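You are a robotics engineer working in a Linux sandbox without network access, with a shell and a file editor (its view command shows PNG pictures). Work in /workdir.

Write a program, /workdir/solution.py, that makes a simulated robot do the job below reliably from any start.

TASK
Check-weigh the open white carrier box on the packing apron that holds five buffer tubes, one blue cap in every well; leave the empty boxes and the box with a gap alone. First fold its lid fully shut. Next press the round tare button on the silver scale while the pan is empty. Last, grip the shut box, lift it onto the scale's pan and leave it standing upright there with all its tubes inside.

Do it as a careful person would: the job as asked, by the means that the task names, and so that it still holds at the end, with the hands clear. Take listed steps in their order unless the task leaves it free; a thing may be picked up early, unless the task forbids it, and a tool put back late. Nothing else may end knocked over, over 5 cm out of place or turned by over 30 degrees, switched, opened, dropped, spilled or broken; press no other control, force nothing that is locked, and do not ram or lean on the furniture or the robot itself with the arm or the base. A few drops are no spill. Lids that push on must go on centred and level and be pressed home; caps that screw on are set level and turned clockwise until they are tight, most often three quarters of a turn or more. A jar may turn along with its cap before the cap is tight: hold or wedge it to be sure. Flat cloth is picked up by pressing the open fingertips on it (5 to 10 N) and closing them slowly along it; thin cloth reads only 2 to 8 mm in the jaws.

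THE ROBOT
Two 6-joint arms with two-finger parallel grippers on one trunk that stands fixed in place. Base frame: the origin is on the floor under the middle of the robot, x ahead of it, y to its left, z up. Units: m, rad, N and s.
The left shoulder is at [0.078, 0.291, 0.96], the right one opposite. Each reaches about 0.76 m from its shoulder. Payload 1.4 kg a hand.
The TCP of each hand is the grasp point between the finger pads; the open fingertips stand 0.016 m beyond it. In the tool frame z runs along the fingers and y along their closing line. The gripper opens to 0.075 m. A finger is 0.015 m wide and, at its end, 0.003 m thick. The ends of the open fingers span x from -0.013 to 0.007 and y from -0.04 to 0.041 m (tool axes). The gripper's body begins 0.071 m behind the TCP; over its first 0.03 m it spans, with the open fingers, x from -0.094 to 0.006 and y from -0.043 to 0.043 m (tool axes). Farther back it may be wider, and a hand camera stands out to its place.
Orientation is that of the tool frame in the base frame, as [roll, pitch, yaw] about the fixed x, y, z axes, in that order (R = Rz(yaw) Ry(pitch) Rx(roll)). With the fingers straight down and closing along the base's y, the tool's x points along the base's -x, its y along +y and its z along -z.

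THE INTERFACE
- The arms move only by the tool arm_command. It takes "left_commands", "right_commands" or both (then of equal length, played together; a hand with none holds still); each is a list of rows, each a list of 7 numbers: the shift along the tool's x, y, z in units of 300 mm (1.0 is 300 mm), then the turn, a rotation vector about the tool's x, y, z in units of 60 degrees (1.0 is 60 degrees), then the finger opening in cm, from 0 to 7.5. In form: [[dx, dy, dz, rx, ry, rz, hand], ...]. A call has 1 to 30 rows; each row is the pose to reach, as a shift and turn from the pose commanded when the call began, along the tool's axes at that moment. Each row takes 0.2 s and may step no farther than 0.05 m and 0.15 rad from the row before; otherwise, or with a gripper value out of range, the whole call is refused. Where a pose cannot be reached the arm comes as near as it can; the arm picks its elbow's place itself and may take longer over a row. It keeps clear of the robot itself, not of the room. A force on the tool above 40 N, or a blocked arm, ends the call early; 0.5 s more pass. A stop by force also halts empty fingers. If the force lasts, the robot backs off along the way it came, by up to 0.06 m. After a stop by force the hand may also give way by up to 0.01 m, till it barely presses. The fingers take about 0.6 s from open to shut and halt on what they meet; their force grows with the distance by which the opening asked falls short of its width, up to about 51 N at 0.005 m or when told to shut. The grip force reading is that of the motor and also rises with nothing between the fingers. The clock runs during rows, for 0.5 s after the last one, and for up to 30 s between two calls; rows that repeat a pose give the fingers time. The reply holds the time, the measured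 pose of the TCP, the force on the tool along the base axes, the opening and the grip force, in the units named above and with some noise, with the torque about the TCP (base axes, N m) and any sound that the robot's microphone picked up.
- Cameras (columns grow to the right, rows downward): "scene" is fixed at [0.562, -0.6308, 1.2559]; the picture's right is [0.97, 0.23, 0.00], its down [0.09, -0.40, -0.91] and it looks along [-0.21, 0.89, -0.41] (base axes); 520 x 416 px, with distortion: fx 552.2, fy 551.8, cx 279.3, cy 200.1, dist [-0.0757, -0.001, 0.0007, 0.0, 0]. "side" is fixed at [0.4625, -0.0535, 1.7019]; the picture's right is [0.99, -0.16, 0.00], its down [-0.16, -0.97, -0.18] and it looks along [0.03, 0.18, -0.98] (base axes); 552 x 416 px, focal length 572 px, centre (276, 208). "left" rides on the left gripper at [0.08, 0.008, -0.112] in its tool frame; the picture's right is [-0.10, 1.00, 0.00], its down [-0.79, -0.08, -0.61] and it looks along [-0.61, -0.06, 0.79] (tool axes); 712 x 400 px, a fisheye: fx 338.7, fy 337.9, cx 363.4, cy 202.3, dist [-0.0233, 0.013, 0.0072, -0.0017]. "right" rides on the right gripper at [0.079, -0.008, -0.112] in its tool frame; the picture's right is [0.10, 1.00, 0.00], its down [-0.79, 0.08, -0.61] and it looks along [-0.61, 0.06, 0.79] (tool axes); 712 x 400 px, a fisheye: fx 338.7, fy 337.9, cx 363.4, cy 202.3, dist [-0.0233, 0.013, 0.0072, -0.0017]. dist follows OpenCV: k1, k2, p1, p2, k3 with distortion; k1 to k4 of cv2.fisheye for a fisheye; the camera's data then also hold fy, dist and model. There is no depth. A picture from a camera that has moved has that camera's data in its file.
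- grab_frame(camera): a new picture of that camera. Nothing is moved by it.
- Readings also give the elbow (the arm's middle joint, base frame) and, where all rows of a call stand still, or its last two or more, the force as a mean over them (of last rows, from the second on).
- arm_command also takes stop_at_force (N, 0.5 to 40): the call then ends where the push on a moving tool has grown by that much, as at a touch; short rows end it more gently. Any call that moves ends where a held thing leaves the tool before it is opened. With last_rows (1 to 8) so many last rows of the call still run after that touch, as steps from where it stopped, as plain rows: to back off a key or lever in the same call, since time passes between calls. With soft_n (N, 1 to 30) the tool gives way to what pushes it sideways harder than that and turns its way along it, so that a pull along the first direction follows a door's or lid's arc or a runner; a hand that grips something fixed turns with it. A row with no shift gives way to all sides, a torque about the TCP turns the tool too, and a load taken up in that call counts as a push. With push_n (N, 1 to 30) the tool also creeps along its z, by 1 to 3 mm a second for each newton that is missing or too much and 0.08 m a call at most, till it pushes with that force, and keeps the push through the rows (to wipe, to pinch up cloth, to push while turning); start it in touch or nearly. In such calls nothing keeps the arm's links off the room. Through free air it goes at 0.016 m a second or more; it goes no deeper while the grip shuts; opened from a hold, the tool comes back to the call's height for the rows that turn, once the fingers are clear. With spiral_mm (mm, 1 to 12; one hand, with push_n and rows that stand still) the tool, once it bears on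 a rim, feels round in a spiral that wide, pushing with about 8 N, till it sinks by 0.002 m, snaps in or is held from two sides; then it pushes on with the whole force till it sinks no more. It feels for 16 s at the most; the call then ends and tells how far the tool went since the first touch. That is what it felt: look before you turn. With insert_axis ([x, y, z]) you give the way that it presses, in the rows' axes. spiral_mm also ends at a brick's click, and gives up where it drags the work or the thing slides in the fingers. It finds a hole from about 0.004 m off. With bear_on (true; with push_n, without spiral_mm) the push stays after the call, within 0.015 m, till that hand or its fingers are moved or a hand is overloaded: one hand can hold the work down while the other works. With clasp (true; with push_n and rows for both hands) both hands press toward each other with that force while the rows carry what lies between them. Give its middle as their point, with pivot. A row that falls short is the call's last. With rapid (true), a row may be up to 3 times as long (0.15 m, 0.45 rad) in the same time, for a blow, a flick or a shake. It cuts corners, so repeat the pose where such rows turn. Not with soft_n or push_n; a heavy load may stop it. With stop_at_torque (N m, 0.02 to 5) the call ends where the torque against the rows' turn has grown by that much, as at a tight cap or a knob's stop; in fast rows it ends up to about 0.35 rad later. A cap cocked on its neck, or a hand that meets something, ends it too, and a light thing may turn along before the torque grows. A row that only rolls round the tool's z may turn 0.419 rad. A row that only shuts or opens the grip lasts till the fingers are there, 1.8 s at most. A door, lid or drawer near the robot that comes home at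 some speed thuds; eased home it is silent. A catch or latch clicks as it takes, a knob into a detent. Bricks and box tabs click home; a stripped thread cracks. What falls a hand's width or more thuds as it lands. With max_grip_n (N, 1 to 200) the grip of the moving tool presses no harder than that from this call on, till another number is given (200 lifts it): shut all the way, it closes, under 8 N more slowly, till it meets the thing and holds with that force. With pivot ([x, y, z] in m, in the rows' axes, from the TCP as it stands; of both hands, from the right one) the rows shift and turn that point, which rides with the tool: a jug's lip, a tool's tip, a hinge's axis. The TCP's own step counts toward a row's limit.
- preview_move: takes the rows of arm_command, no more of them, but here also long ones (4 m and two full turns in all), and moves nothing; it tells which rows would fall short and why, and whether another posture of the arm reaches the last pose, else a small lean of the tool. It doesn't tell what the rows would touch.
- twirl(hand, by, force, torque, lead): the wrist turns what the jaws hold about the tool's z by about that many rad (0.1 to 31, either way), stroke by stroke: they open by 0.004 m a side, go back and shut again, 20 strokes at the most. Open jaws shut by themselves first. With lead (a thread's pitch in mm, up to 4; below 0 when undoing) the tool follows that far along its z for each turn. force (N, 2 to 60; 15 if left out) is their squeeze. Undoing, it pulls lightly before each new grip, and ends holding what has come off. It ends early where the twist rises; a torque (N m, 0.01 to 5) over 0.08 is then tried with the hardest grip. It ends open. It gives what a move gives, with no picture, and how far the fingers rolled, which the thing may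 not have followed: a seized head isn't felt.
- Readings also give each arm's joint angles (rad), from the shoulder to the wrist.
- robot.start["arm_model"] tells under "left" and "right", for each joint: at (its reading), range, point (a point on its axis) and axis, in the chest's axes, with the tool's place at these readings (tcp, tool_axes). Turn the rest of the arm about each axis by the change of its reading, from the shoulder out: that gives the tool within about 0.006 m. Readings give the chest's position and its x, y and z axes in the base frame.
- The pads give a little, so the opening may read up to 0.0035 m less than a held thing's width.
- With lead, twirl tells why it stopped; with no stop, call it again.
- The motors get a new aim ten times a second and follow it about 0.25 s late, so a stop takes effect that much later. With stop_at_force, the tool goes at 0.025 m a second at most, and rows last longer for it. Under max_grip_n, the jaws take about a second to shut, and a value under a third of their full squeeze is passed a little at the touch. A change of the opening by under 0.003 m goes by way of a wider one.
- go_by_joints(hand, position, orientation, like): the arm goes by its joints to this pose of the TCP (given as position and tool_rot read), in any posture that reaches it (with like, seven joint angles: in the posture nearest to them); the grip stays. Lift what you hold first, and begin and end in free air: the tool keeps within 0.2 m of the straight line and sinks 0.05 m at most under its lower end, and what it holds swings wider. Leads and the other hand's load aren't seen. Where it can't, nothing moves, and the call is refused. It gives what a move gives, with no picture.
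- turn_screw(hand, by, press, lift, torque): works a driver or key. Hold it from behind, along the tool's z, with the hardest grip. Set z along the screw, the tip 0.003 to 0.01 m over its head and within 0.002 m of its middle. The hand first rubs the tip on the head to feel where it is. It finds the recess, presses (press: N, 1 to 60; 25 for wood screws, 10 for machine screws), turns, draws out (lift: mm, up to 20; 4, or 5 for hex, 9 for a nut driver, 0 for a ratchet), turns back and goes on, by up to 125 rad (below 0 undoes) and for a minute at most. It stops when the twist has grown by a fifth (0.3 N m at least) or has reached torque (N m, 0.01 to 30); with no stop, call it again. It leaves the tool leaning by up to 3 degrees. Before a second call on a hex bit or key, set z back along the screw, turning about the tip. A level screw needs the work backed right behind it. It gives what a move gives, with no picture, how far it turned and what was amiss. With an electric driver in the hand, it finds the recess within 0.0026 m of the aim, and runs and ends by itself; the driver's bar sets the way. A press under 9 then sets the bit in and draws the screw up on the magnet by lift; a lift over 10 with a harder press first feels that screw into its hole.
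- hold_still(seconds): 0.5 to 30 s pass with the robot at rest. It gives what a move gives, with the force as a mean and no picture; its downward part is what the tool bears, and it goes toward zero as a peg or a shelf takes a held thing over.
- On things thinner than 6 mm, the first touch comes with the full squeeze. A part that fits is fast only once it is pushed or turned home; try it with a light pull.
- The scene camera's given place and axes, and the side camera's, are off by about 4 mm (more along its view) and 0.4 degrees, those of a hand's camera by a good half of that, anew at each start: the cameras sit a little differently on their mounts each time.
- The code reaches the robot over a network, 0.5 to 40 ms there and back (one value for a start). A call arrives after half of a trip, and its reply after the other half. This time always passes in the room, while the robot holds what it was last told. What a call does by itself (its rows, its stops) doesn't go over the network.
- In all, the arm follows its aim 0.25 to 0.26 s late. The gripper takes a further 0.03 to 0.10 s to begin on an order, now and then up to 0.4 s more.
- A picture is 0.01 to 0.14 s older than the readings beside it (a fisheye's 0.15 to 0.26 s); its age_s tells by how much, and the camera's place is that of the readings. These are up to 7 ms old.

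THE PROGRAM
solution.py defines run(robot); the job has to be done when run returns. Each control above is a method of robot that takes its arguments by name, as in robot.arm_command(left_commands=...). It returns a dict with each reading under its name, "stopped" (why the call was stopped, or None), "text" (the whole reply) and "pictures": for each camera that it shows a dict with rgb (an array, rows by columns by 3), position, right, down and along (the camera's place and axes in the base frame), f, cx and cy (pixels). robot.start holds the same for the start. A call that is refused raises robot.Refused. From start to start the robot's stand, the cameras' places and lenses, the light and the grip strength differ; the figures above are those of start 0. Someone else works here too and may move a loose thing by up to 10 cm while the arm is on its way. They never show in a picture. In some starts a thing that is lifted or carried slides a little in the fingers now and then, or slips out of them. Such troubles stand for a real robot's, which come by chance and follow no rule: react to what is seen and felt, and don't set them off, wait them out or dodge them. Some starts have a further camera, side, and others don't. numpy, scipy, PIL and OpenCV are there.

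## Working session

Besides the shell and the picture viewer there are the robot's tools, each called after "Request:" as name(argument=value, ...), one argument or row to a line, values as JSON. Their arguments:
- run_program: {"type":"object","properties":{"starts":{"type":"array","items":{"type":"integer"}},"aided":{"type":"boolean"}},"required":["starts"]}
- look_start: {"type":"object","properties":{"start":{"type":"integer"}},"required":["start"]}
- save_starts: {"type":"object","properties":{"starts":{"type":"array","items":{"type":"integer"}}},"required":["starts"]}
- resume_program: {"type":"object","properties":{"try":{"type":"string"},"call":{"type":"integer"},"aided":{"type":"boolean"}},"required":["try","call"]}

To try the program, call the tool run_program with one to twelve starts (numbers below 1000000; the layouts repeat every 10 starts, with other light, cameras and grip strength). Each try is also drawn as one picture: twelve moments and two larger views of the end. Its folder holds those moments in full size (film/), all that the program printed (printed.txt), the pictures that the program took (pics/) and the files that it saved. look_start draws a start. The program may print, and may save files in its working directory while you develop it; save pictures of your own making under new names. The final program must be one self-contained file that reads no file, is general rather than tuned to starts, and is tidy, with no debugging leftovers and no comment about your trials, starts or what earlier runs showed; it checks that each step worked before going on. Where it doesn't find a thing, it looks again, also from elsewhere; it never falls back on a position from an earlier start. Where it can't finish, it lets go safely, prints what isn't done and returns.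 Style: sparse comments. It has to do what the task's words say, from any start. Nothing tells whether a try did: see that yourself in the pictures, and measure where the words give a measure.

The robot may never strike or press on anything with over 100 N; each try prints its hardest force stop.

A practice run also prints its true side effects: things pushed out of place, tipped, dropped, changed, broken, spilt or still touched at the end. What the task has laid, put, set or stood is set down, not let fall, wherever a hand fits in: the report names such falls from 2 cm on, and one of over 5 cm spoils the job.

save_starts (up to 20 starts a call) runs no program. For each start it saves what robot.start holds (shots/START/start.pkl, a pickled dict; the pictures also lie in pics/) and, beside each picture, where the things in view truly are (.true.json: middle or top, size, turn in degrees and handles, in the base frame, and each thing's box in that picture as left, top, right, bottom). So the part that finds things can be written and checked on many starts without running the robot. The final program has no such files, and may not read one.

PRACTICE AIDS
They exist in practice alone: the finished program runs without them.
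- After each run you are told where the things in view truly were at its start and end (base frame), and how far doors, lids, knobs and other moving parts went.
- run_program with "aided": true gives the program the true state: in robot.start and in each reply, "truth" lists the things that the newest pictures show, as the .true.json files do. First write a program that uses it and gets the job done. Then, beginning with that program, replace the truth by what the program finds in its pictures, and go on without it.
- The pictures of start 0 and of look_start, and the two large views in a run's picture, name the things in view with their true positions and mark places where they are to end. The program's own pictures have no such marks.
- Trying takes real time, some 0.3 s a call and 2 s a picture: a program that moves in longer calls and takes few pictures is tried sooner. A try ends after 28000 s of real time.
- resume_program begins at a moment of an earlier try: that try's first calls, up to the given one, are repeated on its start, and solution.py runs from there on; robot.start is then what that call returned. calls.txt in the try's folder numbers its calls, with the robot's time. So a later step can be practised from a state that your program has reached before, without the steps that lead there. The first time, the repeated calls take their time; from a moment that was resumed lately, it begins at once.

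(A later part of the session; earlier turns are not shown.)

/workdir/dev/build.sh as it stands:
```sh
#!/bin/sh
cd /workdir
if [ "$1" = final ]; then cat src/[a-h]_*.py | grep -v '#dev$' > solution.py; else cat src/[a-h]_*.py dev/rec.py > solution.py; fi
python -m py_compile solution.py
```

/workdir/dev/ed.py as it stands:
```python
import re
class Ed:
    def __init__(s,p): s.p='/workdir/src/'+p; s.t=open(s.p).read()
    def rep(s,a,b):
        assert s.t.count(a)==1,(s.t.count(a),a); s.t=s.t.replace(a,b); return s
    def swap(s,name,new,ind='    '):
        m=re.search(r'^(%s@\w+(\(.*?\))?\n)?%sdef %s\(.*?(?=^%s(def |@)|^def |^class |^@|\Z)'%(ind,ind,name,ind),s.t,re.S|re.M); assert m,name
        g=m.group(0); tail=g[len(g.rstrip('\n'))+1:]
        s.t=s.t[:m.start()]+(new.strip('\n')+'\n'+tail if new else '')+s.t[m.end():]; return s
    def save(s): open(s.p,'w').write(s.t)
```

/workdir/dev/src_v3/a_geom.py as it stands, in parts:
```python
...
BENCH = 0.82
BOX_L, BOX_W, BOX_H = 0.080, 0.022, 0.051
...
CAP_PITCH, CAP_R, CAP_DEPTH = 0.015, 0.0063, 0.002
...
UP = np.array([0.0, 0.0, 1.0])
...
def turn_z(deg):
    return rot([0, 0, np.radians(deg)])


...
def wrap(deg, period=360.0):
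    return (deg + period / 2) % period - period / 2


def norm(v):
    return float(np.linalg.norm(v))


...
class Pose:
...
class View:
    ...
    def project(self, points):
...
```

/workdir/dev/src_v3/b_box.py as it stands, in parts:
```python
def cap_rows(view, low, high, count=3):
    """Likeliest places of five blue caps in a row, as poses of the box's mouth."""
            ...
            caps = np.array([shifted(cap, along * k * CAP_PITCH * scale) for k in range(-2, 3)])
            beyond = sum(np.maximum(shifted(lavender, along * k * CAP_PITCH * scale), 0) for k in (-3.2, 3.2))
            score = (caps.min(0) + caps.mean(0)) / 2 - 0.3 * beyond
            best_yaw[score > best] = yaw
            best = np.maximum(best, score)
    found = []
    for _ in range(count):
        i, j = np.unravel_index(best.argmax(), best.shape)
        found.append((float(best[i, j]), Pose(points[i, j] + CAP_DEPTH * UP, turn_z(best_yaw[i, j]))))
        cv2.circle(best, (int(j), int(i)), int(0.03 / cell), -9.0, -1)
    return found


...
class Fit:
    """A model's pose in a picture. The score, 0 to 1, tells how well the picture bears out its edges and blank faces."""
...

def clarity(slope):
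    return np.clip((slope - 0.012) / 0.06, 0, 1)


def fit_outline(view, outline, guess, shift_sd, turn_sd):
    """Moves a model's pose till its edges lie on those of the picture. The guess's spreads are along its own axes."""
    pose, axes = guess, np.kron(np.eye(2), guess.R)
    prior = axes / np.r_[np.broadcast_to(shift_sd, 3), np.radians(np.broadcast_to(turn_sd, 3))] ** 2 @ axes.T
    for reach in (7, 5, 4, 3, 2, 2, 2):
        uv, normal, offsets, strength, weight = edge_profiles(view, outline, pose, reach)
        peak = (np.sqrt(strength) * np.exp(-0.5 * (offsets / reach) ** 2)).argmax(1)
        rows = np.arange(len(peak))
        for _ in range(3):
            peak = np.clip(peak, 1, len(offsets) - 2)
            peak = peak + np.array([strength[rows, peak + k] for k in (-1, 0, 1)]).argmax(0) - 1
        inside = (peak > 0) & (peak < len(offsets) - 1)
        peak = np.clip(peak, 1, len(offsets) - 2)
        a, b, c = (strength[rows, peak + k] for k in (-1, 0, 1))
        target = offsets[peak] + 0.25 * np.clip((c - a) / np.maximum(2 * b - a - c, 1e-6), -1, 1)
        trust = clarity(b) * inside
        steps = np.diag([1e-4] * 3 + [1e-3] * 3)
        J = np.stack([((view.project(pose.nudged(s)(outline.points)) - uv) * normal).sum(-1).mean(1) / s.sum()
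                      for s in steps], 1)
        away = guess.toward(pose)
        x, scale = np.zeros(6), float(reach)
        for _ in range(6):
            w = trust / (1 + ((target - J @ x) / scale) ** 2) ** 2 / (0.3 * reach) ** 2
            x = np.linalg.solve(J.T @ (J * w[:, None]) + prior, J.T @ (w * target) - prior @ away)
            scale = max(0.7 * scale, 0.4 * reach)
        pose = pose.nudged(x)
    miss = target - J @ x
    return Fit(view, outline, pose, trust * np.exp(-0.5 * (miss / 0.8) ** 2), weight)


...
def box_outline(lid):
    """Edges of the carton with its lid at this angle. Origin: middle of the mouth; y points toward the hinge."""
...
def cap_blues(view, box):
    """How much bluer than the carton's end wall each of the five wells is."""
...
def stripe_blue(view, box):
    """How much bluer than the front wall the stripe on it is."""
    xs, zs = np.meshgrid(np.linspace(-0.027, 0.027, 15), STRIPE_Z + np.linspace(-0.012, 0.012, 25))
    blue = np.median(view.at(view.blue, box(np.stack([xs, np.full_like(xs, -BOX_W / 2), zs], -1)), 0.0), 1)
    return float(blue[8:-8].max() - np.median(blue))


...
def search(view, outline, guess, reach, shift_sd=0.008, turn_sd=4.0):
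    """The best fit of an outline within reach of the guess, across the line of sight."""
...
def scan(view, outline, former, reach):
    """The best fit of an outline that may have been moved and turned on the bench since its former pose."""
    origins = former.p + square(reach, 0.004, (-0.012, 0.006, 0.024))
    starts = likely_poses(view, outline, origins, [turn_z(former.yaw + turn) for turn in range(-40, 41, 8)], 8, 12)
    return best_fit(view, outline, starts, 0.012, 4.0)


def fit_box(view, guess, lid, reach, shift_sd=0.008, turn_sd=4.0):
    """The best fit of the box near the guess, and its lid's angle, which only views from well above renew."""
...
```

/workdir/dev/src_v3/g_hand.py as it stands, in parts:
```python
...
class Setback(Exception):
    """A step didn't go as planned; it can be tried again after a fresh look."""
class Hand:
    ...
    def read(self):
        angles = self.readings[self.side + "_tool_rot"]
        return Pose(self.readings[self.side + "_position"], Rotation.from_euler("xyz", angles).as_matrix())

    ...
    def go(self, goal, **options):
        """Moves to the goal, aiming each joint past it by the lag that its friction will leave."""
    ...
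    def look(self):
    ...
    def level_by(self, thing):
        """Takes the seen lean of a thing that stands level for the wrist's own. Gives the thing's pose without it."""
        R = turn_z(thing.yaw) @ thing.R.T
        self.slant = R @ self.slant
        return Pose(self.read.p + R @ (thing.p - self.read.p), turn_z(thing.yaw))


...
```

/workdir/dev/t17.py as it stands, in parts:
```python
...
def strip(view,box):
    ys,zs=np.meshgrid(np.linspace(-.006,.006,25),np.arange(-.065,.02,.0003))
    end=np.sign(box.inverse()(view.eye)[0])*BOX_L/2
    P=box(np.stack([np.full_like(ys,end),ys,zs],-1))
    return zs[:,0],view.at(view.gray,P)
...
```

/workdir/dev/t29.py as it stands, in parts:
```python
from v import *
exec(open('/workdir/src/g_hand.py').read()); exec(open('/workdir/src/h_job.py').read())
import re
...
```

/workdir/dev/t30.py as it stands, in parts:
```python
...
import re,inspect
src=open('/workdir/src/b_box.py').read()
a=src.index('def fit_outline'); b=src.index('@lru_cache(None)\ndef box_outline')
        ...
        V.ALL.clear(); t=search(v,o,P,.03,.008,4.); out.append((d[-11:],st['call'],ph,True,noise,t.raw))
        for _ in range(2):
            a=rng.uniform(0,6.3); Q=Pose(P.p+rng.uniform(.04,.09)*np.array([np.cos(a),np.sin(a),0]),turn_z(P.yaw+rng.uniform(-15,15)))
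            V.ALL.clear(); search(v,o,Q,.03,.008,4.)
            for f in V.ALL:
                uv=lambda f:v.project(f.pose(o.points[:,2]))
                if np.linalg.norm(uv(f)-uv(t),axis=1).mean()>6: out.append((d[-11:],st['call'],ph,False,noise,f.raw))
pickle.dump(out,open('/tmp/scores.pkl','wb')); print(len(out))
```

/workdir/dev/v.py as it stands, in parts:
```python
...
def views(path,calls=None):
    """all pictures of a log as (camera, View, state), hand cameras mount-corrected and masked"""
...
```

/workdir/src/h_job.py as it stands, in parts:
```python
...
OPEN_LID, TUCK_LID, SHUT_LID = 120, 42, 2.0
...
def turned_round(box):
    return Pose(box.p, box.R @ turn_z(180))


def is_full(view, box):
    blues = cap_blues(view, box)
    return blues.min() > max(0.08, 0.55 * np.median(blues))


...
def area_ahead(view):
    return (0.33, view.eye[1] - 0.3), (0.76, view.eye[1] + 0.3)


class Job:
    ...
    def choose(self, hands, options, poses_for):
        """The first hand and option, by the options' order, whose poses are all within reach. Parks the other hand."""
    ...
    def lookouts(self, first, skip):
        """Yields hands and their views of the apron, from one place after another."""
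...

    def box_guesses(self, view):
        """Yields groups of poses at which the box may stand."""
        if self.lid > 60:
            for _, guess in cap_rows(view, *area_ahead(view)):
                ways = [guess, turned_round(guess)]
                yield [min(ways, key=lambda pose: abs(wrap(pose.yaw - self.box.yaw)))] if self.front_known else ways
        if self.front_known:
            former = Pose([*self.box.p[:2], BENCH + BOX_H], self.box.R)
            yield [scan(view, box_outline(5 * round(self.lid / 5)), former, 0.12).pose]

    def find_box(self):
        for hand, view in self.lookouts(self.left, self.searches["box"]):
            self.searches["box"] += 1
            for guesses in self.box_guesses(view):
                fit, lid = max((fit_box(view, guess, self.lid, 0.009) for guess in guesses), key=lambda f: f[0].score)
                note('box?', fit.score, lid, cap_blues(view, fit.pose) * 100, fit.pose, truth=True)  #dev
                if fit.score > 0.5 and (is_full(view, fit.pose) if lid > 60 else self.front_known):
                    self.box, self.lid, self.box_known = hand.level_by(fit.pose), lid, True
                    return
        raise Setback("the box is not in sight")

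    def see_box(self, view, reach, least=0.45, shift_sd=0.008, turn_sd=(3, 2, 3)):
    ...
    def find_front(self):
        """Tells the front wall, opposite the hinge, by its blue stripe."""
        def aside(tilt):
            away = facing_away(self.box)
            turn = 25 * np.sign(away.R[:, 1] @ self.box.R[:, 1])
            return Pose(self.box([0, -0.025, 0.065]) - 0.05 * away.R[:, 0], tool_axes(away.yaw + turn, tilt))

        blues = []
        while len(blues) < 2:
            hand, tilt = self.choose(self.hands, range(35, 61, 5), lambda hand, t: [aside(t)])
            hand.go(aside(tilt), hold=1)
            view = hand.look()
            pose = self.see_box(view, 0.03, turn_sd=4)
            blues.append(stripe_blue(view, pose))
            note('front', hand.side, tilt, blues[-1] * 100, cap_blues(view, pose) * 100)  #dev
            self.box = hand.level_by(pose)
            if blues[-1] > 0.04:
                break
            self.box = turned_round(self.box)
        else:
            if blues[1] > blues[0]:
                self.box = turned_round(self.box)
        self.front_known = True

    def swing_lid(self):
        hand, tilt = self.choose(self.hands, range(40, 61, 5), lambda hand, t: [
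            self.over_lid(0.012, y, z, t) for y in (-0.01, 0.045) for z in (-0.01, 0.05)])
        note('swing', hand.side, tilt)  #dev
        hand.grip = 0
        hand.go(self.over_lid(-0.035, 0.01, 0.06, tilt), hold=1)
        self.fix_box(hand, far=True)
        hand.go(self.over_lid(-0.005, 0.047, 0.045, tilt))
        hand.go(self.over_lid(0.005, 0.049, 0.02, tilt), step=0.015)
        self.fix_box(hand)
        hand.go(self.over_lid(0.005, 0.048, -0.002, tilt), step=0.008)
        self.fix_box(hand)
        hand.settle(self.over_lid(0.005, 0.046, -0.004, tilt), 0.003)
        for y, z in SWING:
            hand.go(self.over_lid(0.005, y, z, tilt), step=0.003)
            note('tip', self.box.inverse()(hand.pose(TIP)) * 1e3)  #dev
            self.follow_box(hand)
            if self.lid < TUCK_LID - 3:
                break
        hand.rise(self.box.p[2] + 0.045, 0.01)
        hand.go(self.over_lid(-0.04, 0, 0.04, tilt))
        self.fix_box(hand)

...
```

```bash
cd /workdir && grep -h " front " runs/01[4-9]_start*/notes.txt | grep -v FAKE | awk '{print $5}' | sort -n | tr '\n' ' '; cd dev && python - <<'E'
from ed import Ed
e=Ed('b_box.py')
e.rep('''    miss = target - J @ x
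    return Fit(view, outline, pose, trust * np.exp(-0.5 * (miss / 0.8) ** 2), weight)
''','''    support = clarity(b, 0.009, 0.03) * inside * np.exp(-0.5 * ((target - J @ x) / 0.8) ** 2)
    return Fit(view, outline, pose, support, weight)
''')
e.rep('''def clarity(slope):
    return np.clip((slope - 0.012) / 0.06, 0, 1)''','''def clarity(slope, faint=0.012, plain=0.072):
    return np.clip((slope - faint) / (plain - faint), 0, 1)''')
e.rep('found.append((float(best[i, j]), Pose(points[i, j] + CAP_DEPTH * UP, turn_z(best_yaw[i, j]))))','found.append(Pose(points[i, j] + CAP_DEPTH * UP, turn_z(best_yaw[i, j])))')
e.save()
e=Ed('h_job.py')
e.swap('box_guesses','''
    def sightings(self, view):
        """Yields fits that may be the box, with its lid's angle: by its five caps or, once known, near its former place."""
        for guess in cap_rows(view, *area_ahead(view)):
            ways = [guess, turned_round(guess)]
            if self.front_known:
                ways = [min(ways, key=lambda pose: abs(wrap(pose.yaw - self.box.yaw)))]
            fit, lid = max((fit_box(view, way, OPEN_LID, 0.009) for way in ways), key=lambda seen: seen[0].score)
            note('caps?', fit.score, lid, cap_blues(view, fit.pose) * 100, fit.pose)  #dev
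            if lid > 60 and is_full(view, fit.pose):
                yield fit, lid
        if self.front_known:
            former = Pose([*self.box.p[:2], BENCH + BOX_H], self.box.R)
            for lid in (0, 35, 90):
                yield fit_box(view, scan(view, box_outline(lid), former, 0.12).pose, lid, 0.009)
''')
e.swap('find_box','''
    def find_box(self):
        for hand, view in self.lookouts(self.left, self.searches["box"]):
            self.searches["box"] += 1
            fit, lid = max(self.sightings(view), key=lambda seen: seen[0].score, default=(None, None))
            note('box?', fit.score if fit else 0., lid, fit and fit.pose, truth=True)  #dev
            if fit and fit.score > 0.55:
                self.box, self.lid, self.box_known = hand.level_by(fit.pose), lid, True
                return
        raise Setback("the box is not in sight")
''')
a=e.t.index('        blues = []\n'); b=e.t.index('    def swing_lid')
e.t=e.t[:a]+'''        for _ in range(2):
            hand, tilt = self.choose(self.hands, range(35, 61, 5), lambda hand, t: [aside(t)])
            hand.go(aside(tilt), hold=1)
            view, lid = hand.look(), self.lid
            pose = self.see_box(view, 0.03, 0.4, turn_sd=4)
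            note('front', hand.side, tilt, stripe_blue(view, pose) * 100, cap_blues(view, pose) * 100)  #dev
            if stripe_blue(view, pose) > 0.025:
                self.box, self.front_known = hand.level_by(pose), True
                return
            self.box, self.lid = turned_round(self.box), lid
        self.box_known = False
        raise Setback("the box's front is not in sight")

'''+e.t[b:]
e.save()
E
cat > t32.py <<'E'
from v import *
for f in ('g_hand','h_job'): exec(open(f'/workdir/src/{f}.py').read())
import re
note=lambda *a,**k:0
class Fake: front_known=True
rng=np.random.default_rng(1)
for d in sorted(glob.glob('/workdir/runs/01[89]_start*')):
    N={}
    for l in open(d+'/notes.txt'):
        m=re.match(r' *(\d+) (box\?|scale\?)',l)
        t=re.search(r'\| lid (-?[\d.]+) \[ *(-?\d+) +(-?\d+) +(\d+)\] (-?\d+)',l)
        if t: last=t
        if m and len(N)<5: N[int(m[1])]=(float(last[1]),Pose(np.array([int(last[2]),int(last[3]),int(last[4])+26])/1e3,turn_z(float(last[5]))))
    for n,v,st in views(d+'/log.pkl',set(N)):
        lid,P=N[st['call']]; j=Fake(); a=rng.uniform(0,6.3); j.box=Pose(P.p+.07*np.array([np.cos(a),np.sin(a),0]),turn_z(P.yaw+rng.uniform(-20,20)))
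        t0=time.time(); S=list(Job.sightings(j,v))
        print(d[-11:],st['call'],n[0],'lid %3.0f'%lid,*['%2.0f:%s%3.0f'%(100*f.score,'T' if norm(v.project(f.pose.p)-v.project(P.p))<45 and abs(wrap(f.pose.yaw-P.yaw))<12 else 'f',l) for f,l in S],'%.0fs'%(time.time()-t0),sep='  ',flush=True)
E
python t32.py
```

```text
0.16 0.32 0.37 4.4 4.7 5.0 5.1 5.1 5.2 5.2 5.2 5.3 5.3 5.3 5.4 5.4 5.7 5.8 6.0 6.0 6.1 6.1 6.3 6.6 6.6 6.6 6.9 6.9 7.0 7.1 7.2 7.4 7.6 7.6 7.8 7.9 8.4 8.5 8.9 9.8 018_start30  4  l  lid 120  70:T120  15:T  0  74:T120  72:T120  24s
018_start30  12  l  lid 120  74:T120  21:f 37  69:T115  74:T120  23s
018_start30  22  l  lid 120  38:f 16  70:T120  78:T115  23s
018_start30  25  l  lid 120  71:T120  36:T 95  58:T125  67:T120  23s
018_start30  77  l  lid  21  81:T 18  77:T 18  77:T 18  23s
018_start31  4  l  lid 120  74:T125  58:T110  61:T125  73:T125  22s
018_start31  19  l  lid 120  76:T120  17:T  0  66:T130  70:T130  22s
018_start31  107  r  lid  -0  69:T  1  42:T  0  51:T  0  21s
018_start31  131  r  lid  -0  20:f 62  77:T  0  41:f 14  22:f  0  22s
018_start31  134  r  lid  -0  67:T  1  44:T 65  33:f 61  22s
018_start32  4  l  lid 120  80:T120  26:f120   9:T 10  78:T120  78:T130  22s
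018_start32  12  l  lid 120  79:T120  76:T125  75:T125  75:T125  23s
018_start32  24  l  lid 120  79:T120  79:T120  79:T120  22s
018_start32  27  l  lid 120  76:T120  40:f 65  53:T 22  75:T120  23s
018_start32  104  r  lid  -0  83:T  0  51:T  1  33:f 36  23s
018_start33  4  l  lid 120  68:T120  18:T  0  71:T120  68:T120  23s
018_start33  57  l  lid  22  59:T 21  60:T 19  37:f 67  23s
018_start33  92  r  lid  -0  57:T  0  57:T  0  58:T  0  23s
018_start33  121  r  lid  -0  62:T  0  61:T  0  22:f 90  22s
018_start33  134  l  lid  -0  65:T  0  62:T  0  62:T  0  22s
018_start34  4  l  lid 120  72:T115  63:T115  61:T115  63:T115  21s
018_start34  93  r  lid  -0  72:T  1  65:T  0  33:f 55  21s
018_start34  101  r  lid  -0  11:f130  77:T  0  77:T  0  39:f 57  21s
018_start34  104  r  lid  -0  73:T  5  71:T  5  70:T  5  20s
018_start34  131  r  lid  -0  26:f  1  23:f  0  41:f 90  20s
Still running in the background as job /tmp/bash_jobs.1000/adc82e48dfcf (pid 5572).
```

```bash
J=/tmp/bash_jobs.1000/adc82e48dfcf; cat $J/rc 2>/dev/null; tail -n +26 $J/stdout; cat $J/stderr | tail -5; cd /workdir; grep -n "def sightings\|def find_front\|def hand_over\|def carry_to_pan" src/h_job.py
```

```text
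0
018_start35  4  l  lid 120  80:T115  35:f120  24:f 14  80:T115  75:T115  21s
018_start35  12  l  lid 120  75:T125  44:f 65  67:T130  64:T 65  72:T130  21s
018_start35  25  l  lid 120  78:T125  78:T125  77:T120  21s
018_start35  28  l  lid 120  64:T120   8:T  0  51:T 24  63:T120  21s
018_start35  103  r  lid  -0  78:T  1  79:T  1  32:f 55  21s
019_start36  4  l  lid 120  75:T115  16:T  0  75:T120  75:T120  20s
019_start36  83  r  lid  -0  74:T  0  69:T  0  69:T  0  20s
019_start37  3  l  lid  91  27:f  0  51:T105  64:T 75  19s
019_start37  6  l  lid  91  70:T 95  62:T 80  81:T 90  19s
019_start37  9  l  lid  91  50:T110  58:T 95  57:T 95  19s
019_start37  12  l  lid  91  42:T  0  40:f  0  45:T 90  20s
019_start37  15  l  lid  91  78:T 95  59:T 70  79:T100  21s
019_start38  3  l  lid 123  68:T115  63:T120  71:T130  21s
019_start38  6  l  lid 123  61:T120  11:T 19  63:T125  63:T120  19s
019_start38  93  r  lid  -0  78:T  0  75:T  0  38:f 95  20s
019_start39  3  l  lid 117  21:T  5  67:T115  65:T115  20s
019_start39  6  l  lid 117  75:T120  47:T120  75:T120  75:T120  20s
019_start39  88  r  lid  -0  65:T  0  56:f  9  59:f120  21s
019_start41  3  l  lid 124  56:T130  61:T125  57:f 95  22s
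019_start41  6  l  lid 124  74:T120  40:f120  16:f  0  65:T125  64:T115  21s
019_start41  90  r  lid  -0  60:T  0  61:T  0  34:f 90  21s
019_start41  119  l  lid  -0  59:T  1  57:T120  61:T  4  27s
019_start41  147  l  lid  -0  59:T  0  59:T  0  59:T  0  27s
019_start42  3  l  lid 125  55:T120  56:T120  56:T120  24s
019_start42  6  l  lid 125  67:T125  35:T125  62:T125  60:T125  26s
019_start42  91  r  lid  -0  81:T  0  81:T  0  43:f 55  22s
019_start42  118  l  lid  -0  44:T 52  50:f 60  51:f 28  22s
019_start42  121  l  lid  -0  56:T  0  41:f 60  43:T 80  22s
82:    def sightings(self, view):
134:    def find_front(self):
324:    def carry_to_pan(self, hand, turn):
356:    def hand_over(self):
```

```bash
cd /workdir && python - <<'E'
import glob,re
for d in sorted(glob.glob('runs/019_start*')):
    o=[]
    for l in open(d+'/notes.txt'):
        m=re.match(r' *(\d+) down \[(.*?)\] \[(.*?)\].*\[.* (\d+)\] (-?\d+) ([\d.]+)',l)
        if m: o.append('%.0f/%s/%s'%(float(m[3].split()[2]),m[4][1:],m[6]))
        elif re.match(r' *\d+  \|',l): o.append('=> '+l.split('|')[1].strip()[9:]+'\n   ')
    print(d[5:],*o)
E
cd dev && ./build.sh && cat shift.py >> ../solution.py
```

```text
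019_start36 -5/55/1 -7/53/1 -7/49/1 -7/46/1 -11/46/1 -15/46/2 => [505  74 846] 30 2
    8/64/0 5/64/0 1/64/1 -3/64/1 -7/64/1 -11/64/1 -14/64/2 => [592 -44 864] 60 2
   
019_start37
019_start38 4/64/1 1/64/1 -3/63/0 -6/63/0 -10/63/0 -14/64/1 => [544 -97 864] 60 1
   
019_start39 9/50/6 6/49/5 4/48/4 1/48/3 -2/47/2 -4/46/0 -8/46/0 -12/46/1 => [553 -21 846] 1 1
    5/65/2 1/65/2 -3/65/2 -6/64/1 -9/64/1 -13/64/1 => [ 540 -151  864] 60 1
   
019_start41 -12/64/0 -16/64/1 => [ 536 -146  864] 61 1
   
019_start42 -10/64/1 -14/64/1 => [ 537 -100  864] 61 1
   
```

Request:
run_program(
  starts=[37,41,42,43],
  aided=true,
)

```text
start 37: the program ran to its end; ended at 205 s after 191 calls; force stops 0; side effects: none; picture: runs/020_start37/film.png
truly, at the start (base frame, m): box lid middle [0.55, 0.067, 0.883], turned to 120.0 degrees (shut 0.0, open 115.0); check scale tare button middle [0.462, -0.195, 0.839], slid to -0.0 (shut 0.0, open 0.002); carrier box middle [0.55, 0.05, 0.845], turned 0.0 degrees; check scale pan top [0.538, -0.15, 0.838], turned -90.0 degrees; check scale middle [0.52, -0.15, 0.829], turned -90.0 degrees; packed small tube middle [0.52, 0.05, 0.845], turned 0.0 degrees; packed small tube middle [0.535, 0.05, 0.845], turned 37.0 degrees; packed small tube middle [0.55, 0.05, 0.845], turned 74.0 degrees; packed small tube middle [0.565, 0.05, 0.845], turned 111.0 degrees; packed small tube middle [0.58, 0.05, 0.845], turned 148.0 degrees; loose small tube middle [0.64, -0.102, 0.826], turned 1.0 degrees; racked small tube middle [0.669, -0.174, 0.846], turned -147.0 degrees; racked small tube middle [0.671, -0.2, 0.846], turned -124.0 degrees; racked small tube middle [0.672, -0.226, 0.846], turned -101.0 degrees; racked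 small tube middle [0.673, -0.252, 0.846], turned -78.0 degrees; top drawer middle [0.492, 0.09, 0.655], slid to 0.0 (shut 0.0, open 0.34)
truly, at the end (base frame, m): box lid middle [0.542, -0.154, 0.889], turned to -0.0 degrees (shut 0.0, open 115.0); check scale tare button middle [0.462, -0.195, 0.839], slid to -0.0 (shut 0.0, open 0.002); carrier box middle [0.54, -0.153, 0.863], turned 60.0 degrees; check scale pan top [0.538, -0.15, 0.838], turned -90.0 degrees; packed small tube middle [0.525, -0.18, 0.863], turned 59.0 degrees; packed small tube middle [0.532, -0.167, 0.863], turned 97.0 degrees; packed small tube middle [0.54, -0.153, 0.863], turned 134.0 degrees; check scale middle [0.52, -0.15, 0.829], turned -90.0 degrees; packed small tube middle [0.548, -0.139, 0.863], turned 164.0 degrees; packed small tube middle [0.556, -0.126, 0.863], turned -155.0 degrees; racked small tube middle [0.672, -0.226, 0.846], turned -101.0 degrees; racked small tube middle [0.671, -0.2, 0.846], turned -124.0 degrees; racked small tube middle [0.673, -0.252, 0.846], turned -78.0 degrees; racked small tube middle [0.669, -0.174, 0.846], turned -147.0 degrees; racked small tube middle [0.675, -0.278, 0.846], turned -55.0 degrees; loose small tube middle [0.64, -0.102, 0.826], turned 1.0 degrees
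truly, parts that move: box lid turns from 0 (shut) to 115 (open) degrees: 120 at the start, -0 to 120 on the way, -0 at the end; check scale tare button slides from 0 (shut) to 2 (open) mm: -0 at the start, -0 to 2 on the way, -0 at the end; top drawer slides from 0 (shut) to 340 (open) mm: 0 at the start, 0 to 0 on the way, 0 at the end; box lid turns from 0 (shut) to 115 (open) degrees: 120 at the start, 120 to 120 on the way, 120 at the end; box lid turns from 0 (shut) to 115 (open) degrees: 120 at the start, 120 to 120 on the way, 120 at the end; check button slides from 0 (shut) to 4 (open) mm: -0 at the start, -0 to -0 on the way, -0 at the end; box lid turns from 0 (shut) to 115 (open) degrees: 120 at the start, 120 to 120 on the way, 120 at the end; box lid turns from 0 (shut) to 115 (open) degrees: 118.2 at the start, 118.2 to 118.2 on the way, 118.2 at the end
moved (0.53, -0.015, 8)
Done: the shut box stands on the tared scale.

start 41: the program ran to its end; ended at 204 s after 193 calls; force stops 0; side effects: none; picture: runs/020_start41/film.png
truly, at the start (base frame, m): box lid middle [0.55, 0.067, 0.883], turned to 120.0 degrees (shut 0.0, open 115.0); check scale tare button middle [0.462, -0.195, 0.839], slid to -0.0 (shut 0.0, open 0.002); carrier box middle [0.55, 0.05, 0.845], turned 0.0 degrees; check scale pan top [0.538, -0.15, 0.838], turned -90.0 degrees; check scale middle [0.52, -0.15, 0.829], turned -90.0 degrees; packed small tube middle [0.52, 0.05, 0.845], turned 0.0 degrees; packed small tube middle [0.535, 0.05, 0.845], turned 37.0 degrees; packed small tube middle [0.55, 0.05, 0.845], turned 74.0 degrees; packed small tube middle [0.565, 0.05, 0.845], turned 111.0 degrees; packed small tube middle [0.58, 0.05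, 0.845], turned 148.0 degrees; loose small tube middle [0.64, -0.102, 0.826], turned 1.0 degrees; racked small tube middle [0.669, -0.174, 0.846], turned -147.0 degrees; racked small tube middle [0.671, -0.2, 0.846], turned -124.0 degrees; racked small tube middle [0.672, -0.226, 0.846], turned -101.0 degrees; racked small tube middle [0.673, -0.252, 0.846], turned -78.0 degrees; racked small tube middle [0.675, -0.278, 0.846], turned -55.0 degrees
truly, at the end (base frame, m): box lid middle [0.544, -0.151, 0.889], turned to -0.0 degrees (shut 0.0, open 115.0); check scale tare button middle [0.462, -0.195, 0.839], slid to -0.0 (shut 0.0, open 0.002); carrier box middle [0.542, -0.15, 0.863], turned 60.0 degrees; check scale pan top [0.538, -0.15, 0.838], turned -90.0 degrees; packed small tube middle [0.526, -0.176, 0.863], turned 59.0 degrees; packed small tube middle [0.534, -0.163, 0.863], turned 97.0 degrees; packed small tube middle [0.542, -0.149, 0.863], turned 134.0 degrees; check scale middle [0.52, -0.15, 0.829], turned -90.0 degrees; packed small tube middle [0.549, -0.136, 0.863], turned 169.0 degrees; packed small tube middle [0.557, -0.123, 0.863], turned -156.0 degrees; racked small tube middle [0.672, -0.226, 0.846], turned -101.0 degrees; racked small tube middle [0.671, -0.2, 0.846], turned -124.0 degrees; racked small tube middle [0.673, -0.252, 0.846], turned -78.0 degrees; racked small tube middle [0.669, -0.174, 0.846], turned -147.0 degrees; racked small tube middle [0.675, -0.278, 0.846], turned -55.0 degrees; loose small tube middle [0.64, -0.102, 0.826], turned 1.0 degrees
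truly, parts that move: box lid turns from 0 (shut) to 115 (open) degrees: 120 at the start, -0 to 126.3 on the way, -0 at the end; check scale tare button slides from 0 (shut) to 2 (open) mm: -0 at the start, -0 to 2 on the way, -0 at the end; box lid turns from 0 (shut) to 115 (open) degrees: 120 at the start, 120 to 120 on the way, 120 at the end; box lid turns from 0 (shut) to 115 (open) degrees: 120 at the start, 120 to 120 on the way, 120 at the end; top drawer slides from 0 (shut) to 340 (open) mm: 0 at the start, 0 to 0 on the way, 0 at the end; check button slides from 0 (shut) to 4 (open) mm: -0 at the start, -0 to -0 on the way, -0 at the end; box lid turns from 0 (shut) to 115 (open) degrees: 120 at the start, 120 to 120 on the way, 120 at the end; box lid turns from 0 (shut) to 115 (open) degrees: 122.3 at the start, 122.3 to 122.3 on the way, 122.3 at the end
moved (0.46, 0, 10)
Done: the shut box stands on the tared scale.

start 42: the program ran to its end; ended at 206 s after 198 calls; force stops 0; side effects: none; picture: runs/020_start42/film.png
truly, at the start (base frame, m): box lid middle [0.55, 0.117, 0.883], turned to 120.0 degrees (shut 0.0, open 115.0); check scale tare button middle [0.462, -0.145, 0.839], slid to -0.0 (shut 0.0, open 0.002); carrier box middle [0.55, 0.1, 0.845], turned 0.0 degrees; check scale pan top [0.538, -0.1, 0.838], turned -90.0 degrees; check scale middle [0.52, -0.1, 0.829], turned -90.0 degrees; packed small tube middle [0.52, 0.1, 0.845], turned 0.0 degrees; packed small tube middle [0.535, 0.1, 0.845], turned 37.0 degrees; packed small tube middle [0.55, 0.1, 0.845], turned 74.0 degrees; packed small tube middle [0.565, 0.1, 0.845], turned 111.0 degrees; packed small tube middle [0.58, 0.1, 0.845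], turned 148.0 degrees; loose small tube middle [0.64, -0.052, 0.826], turned 1.0 degrees
truly, at the end (base frame, m): box lid middle [0.543, -0.102, 0.889], turned to -0.0 degrees (shut 0.0, open 115.0); check scale tare button middle [0.462, -0.145, 0.839], slid to -0.0 (shut 0.0, open 0.002); carrier box middle [0.541, -0.101, 0.863], turned 60.0 degrees; check scale pan top [0.538, -0.1, 0.838], turned -90.0 degrees; packed small tube middle [0.526, -0.127, 0.863], turned 59.0 degrees; packed small tube middle [0.534, -0.114, 0.863], turned 98.0 degrees; packed small tube middle [0.542, -0.101, 0.863], turned 134.0 degrees; check scale middle [0.52, -0.1, 0.829], turned -90.0 degrees; packed small tube middle [0.55, -0.087, 0.863], turned 171.0 degrees; packed small tube middle [0.557, -0.074, 0.863], turned -153.0 degrees; racked small tube middle [0.673, -0.202, 0.846], turned -78.0 degrees; racked small tube middle [0.675, -0.228, 0.846], turned -55.0 degrees; racked small tube middle [0.672, -0.176, 0.846], turned -101.0 degrees; racked small tube middle [0.671, -0.15, 0.846], turned -124.0 degrees; racked small tube middle [0.669, -0.124, 0.846], turned -147.0 degrees; top drawer middle [0.492, 0.14, 0.655], slid to 0.0 (shut 0.0, open 0.34)
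truly, parts that move: box lid turns from 0 (shut) to 115 (open) degrees: 120 at the start, -0 to 120 on the way, -0 at the end; check scale tare button slides from 0 (shut) to 2 (open) mm: -0 at the start, -0 to 2 on the way, -0 at the end; box lid turns from 0 (shut) to 115 (open) degrees: 120 at the start, 120 to 120 on the way, 120 at the end; box lid turns from 0 (shut) to 115 (open) degrees: 120 at the start, 120 to 120 on the way, 120 at the end; box lid turns from 0 (shut) to 115 (open) degrees: 120 at the start, 120 to 120 on the way, 120 at the end; top drawer slides from 0 (shut) to 340 (open) mm: 0 at the start, 0 to 0 on the way, 0 at the end; box lid turns from 0 (shut) to 115 (open) degrees: 122.3 at the start, 122.3 to 122.3 on the way, 122.3 at the end; box lid turns from 0 (shut) to 115 (open) degrees: 123.8 at the start, 123.8 to 123.8 on the way, 123.8 at the end
moved (0.47, 0.04, 12)
Done: the shut box stands on the tared scale.

start 43: the program ran to its end; ended at 225 s after 221 calls; force stops 0; side effects: none; picture: runs/020_start43/film.png
truly, at the start (base frame, m): box lid middle [0.6, 0.167, 0.883], turned to 120.0 degrees (shut 0.0, open 115.0); check scale tare button middle [0.512, -0.095, 0.839], slid to -0.0 (shut 0.0, open 0.002); carrier box middle [0.6, 0.15, 0.845], turned 0.0 degrees; check scale pan top [0.588, -0.05, 0.838], turned -90.0 degrees; check scale middle [0.57, -0.05, 0.829], turned -90.0 degrees; packed small tube middle [0.57, 0.15, 0.845], turned 0.0 degrees; packed small tube middle [0.585, 0.15, 0.845], turned 37.0 degrees
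truly, at the end (base frame, m): box lid middle [0.593, -0.049, 0.889], turned to -0.0 degrees (shut 0.0, open 115.0); check scale tare button middle [0.512, -0.095, 0.839], slid to -0.0 (shut 0.0, open 0.002); carrier box middle [0.591, -0.048, 0.863], turned 60.0 degrees; check scale pan top [0.588, -0.05, 0.838], turned -90.0 degrees; packed small tube middle [0.576, -0.075, 0.863], turned 60.0 degrees; packed small tube middle [0.584, -0.062, 0.863], turned 98.0 degrees; packed small tube middle [0.591, -0.048, 0.863], turned 134.0 degrees; check scale middle [0.57, -0.05, 0.829], turned -90.0 degrees; packed small tube middle [0.599, -0.036, 0.863], turned 172.0 degrees; packed small tube middle [0.606, -0.022, 0.863], turned -152.0 degrees; top drawer middle [0.542, 0.19, 0.655], slid to 0.0 (shut 0.0, open 0.34)
truly, parts that move: box lid turns from 0 (shut) to 115 (open) degrees: 120 at the start, -0 to 120 on the way, -0 at the end; check scale tare button slides from 0 (shut) to 2 (open) mm: -0 at the start, -0 to 2 on the way, -0 at the end; box lid turns from 0 (shut) to 115 (open) degrees: 120 at the start, 119.9 to 120 on the way, 119.9 at the end; box lid turns from 0 (shut) to 115 (open) degrees: 120 at the start, 120 to 120 on the way, 120 at the end; top drawer slides from 0 (shut) to 340 (open) mm: 0 at the start, 0 to 0 on the way, 0 at the end; box lid turns from 0 (shut) to 115 (open) degrees: 120 at the start, 120 to 120 on the way, 120 at the end; box lid turns from 0 (shut) to 115 (open) degrees: 120 at the start, 120 to 120 on the way, 120 at the end; box lid turns from 0 (shut) to 115 (open) degrees: 99.5 at the start, 19.4 to 99.5 on the way, 19.4 at the end
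Done: the shut box stands on the tared scale.
```

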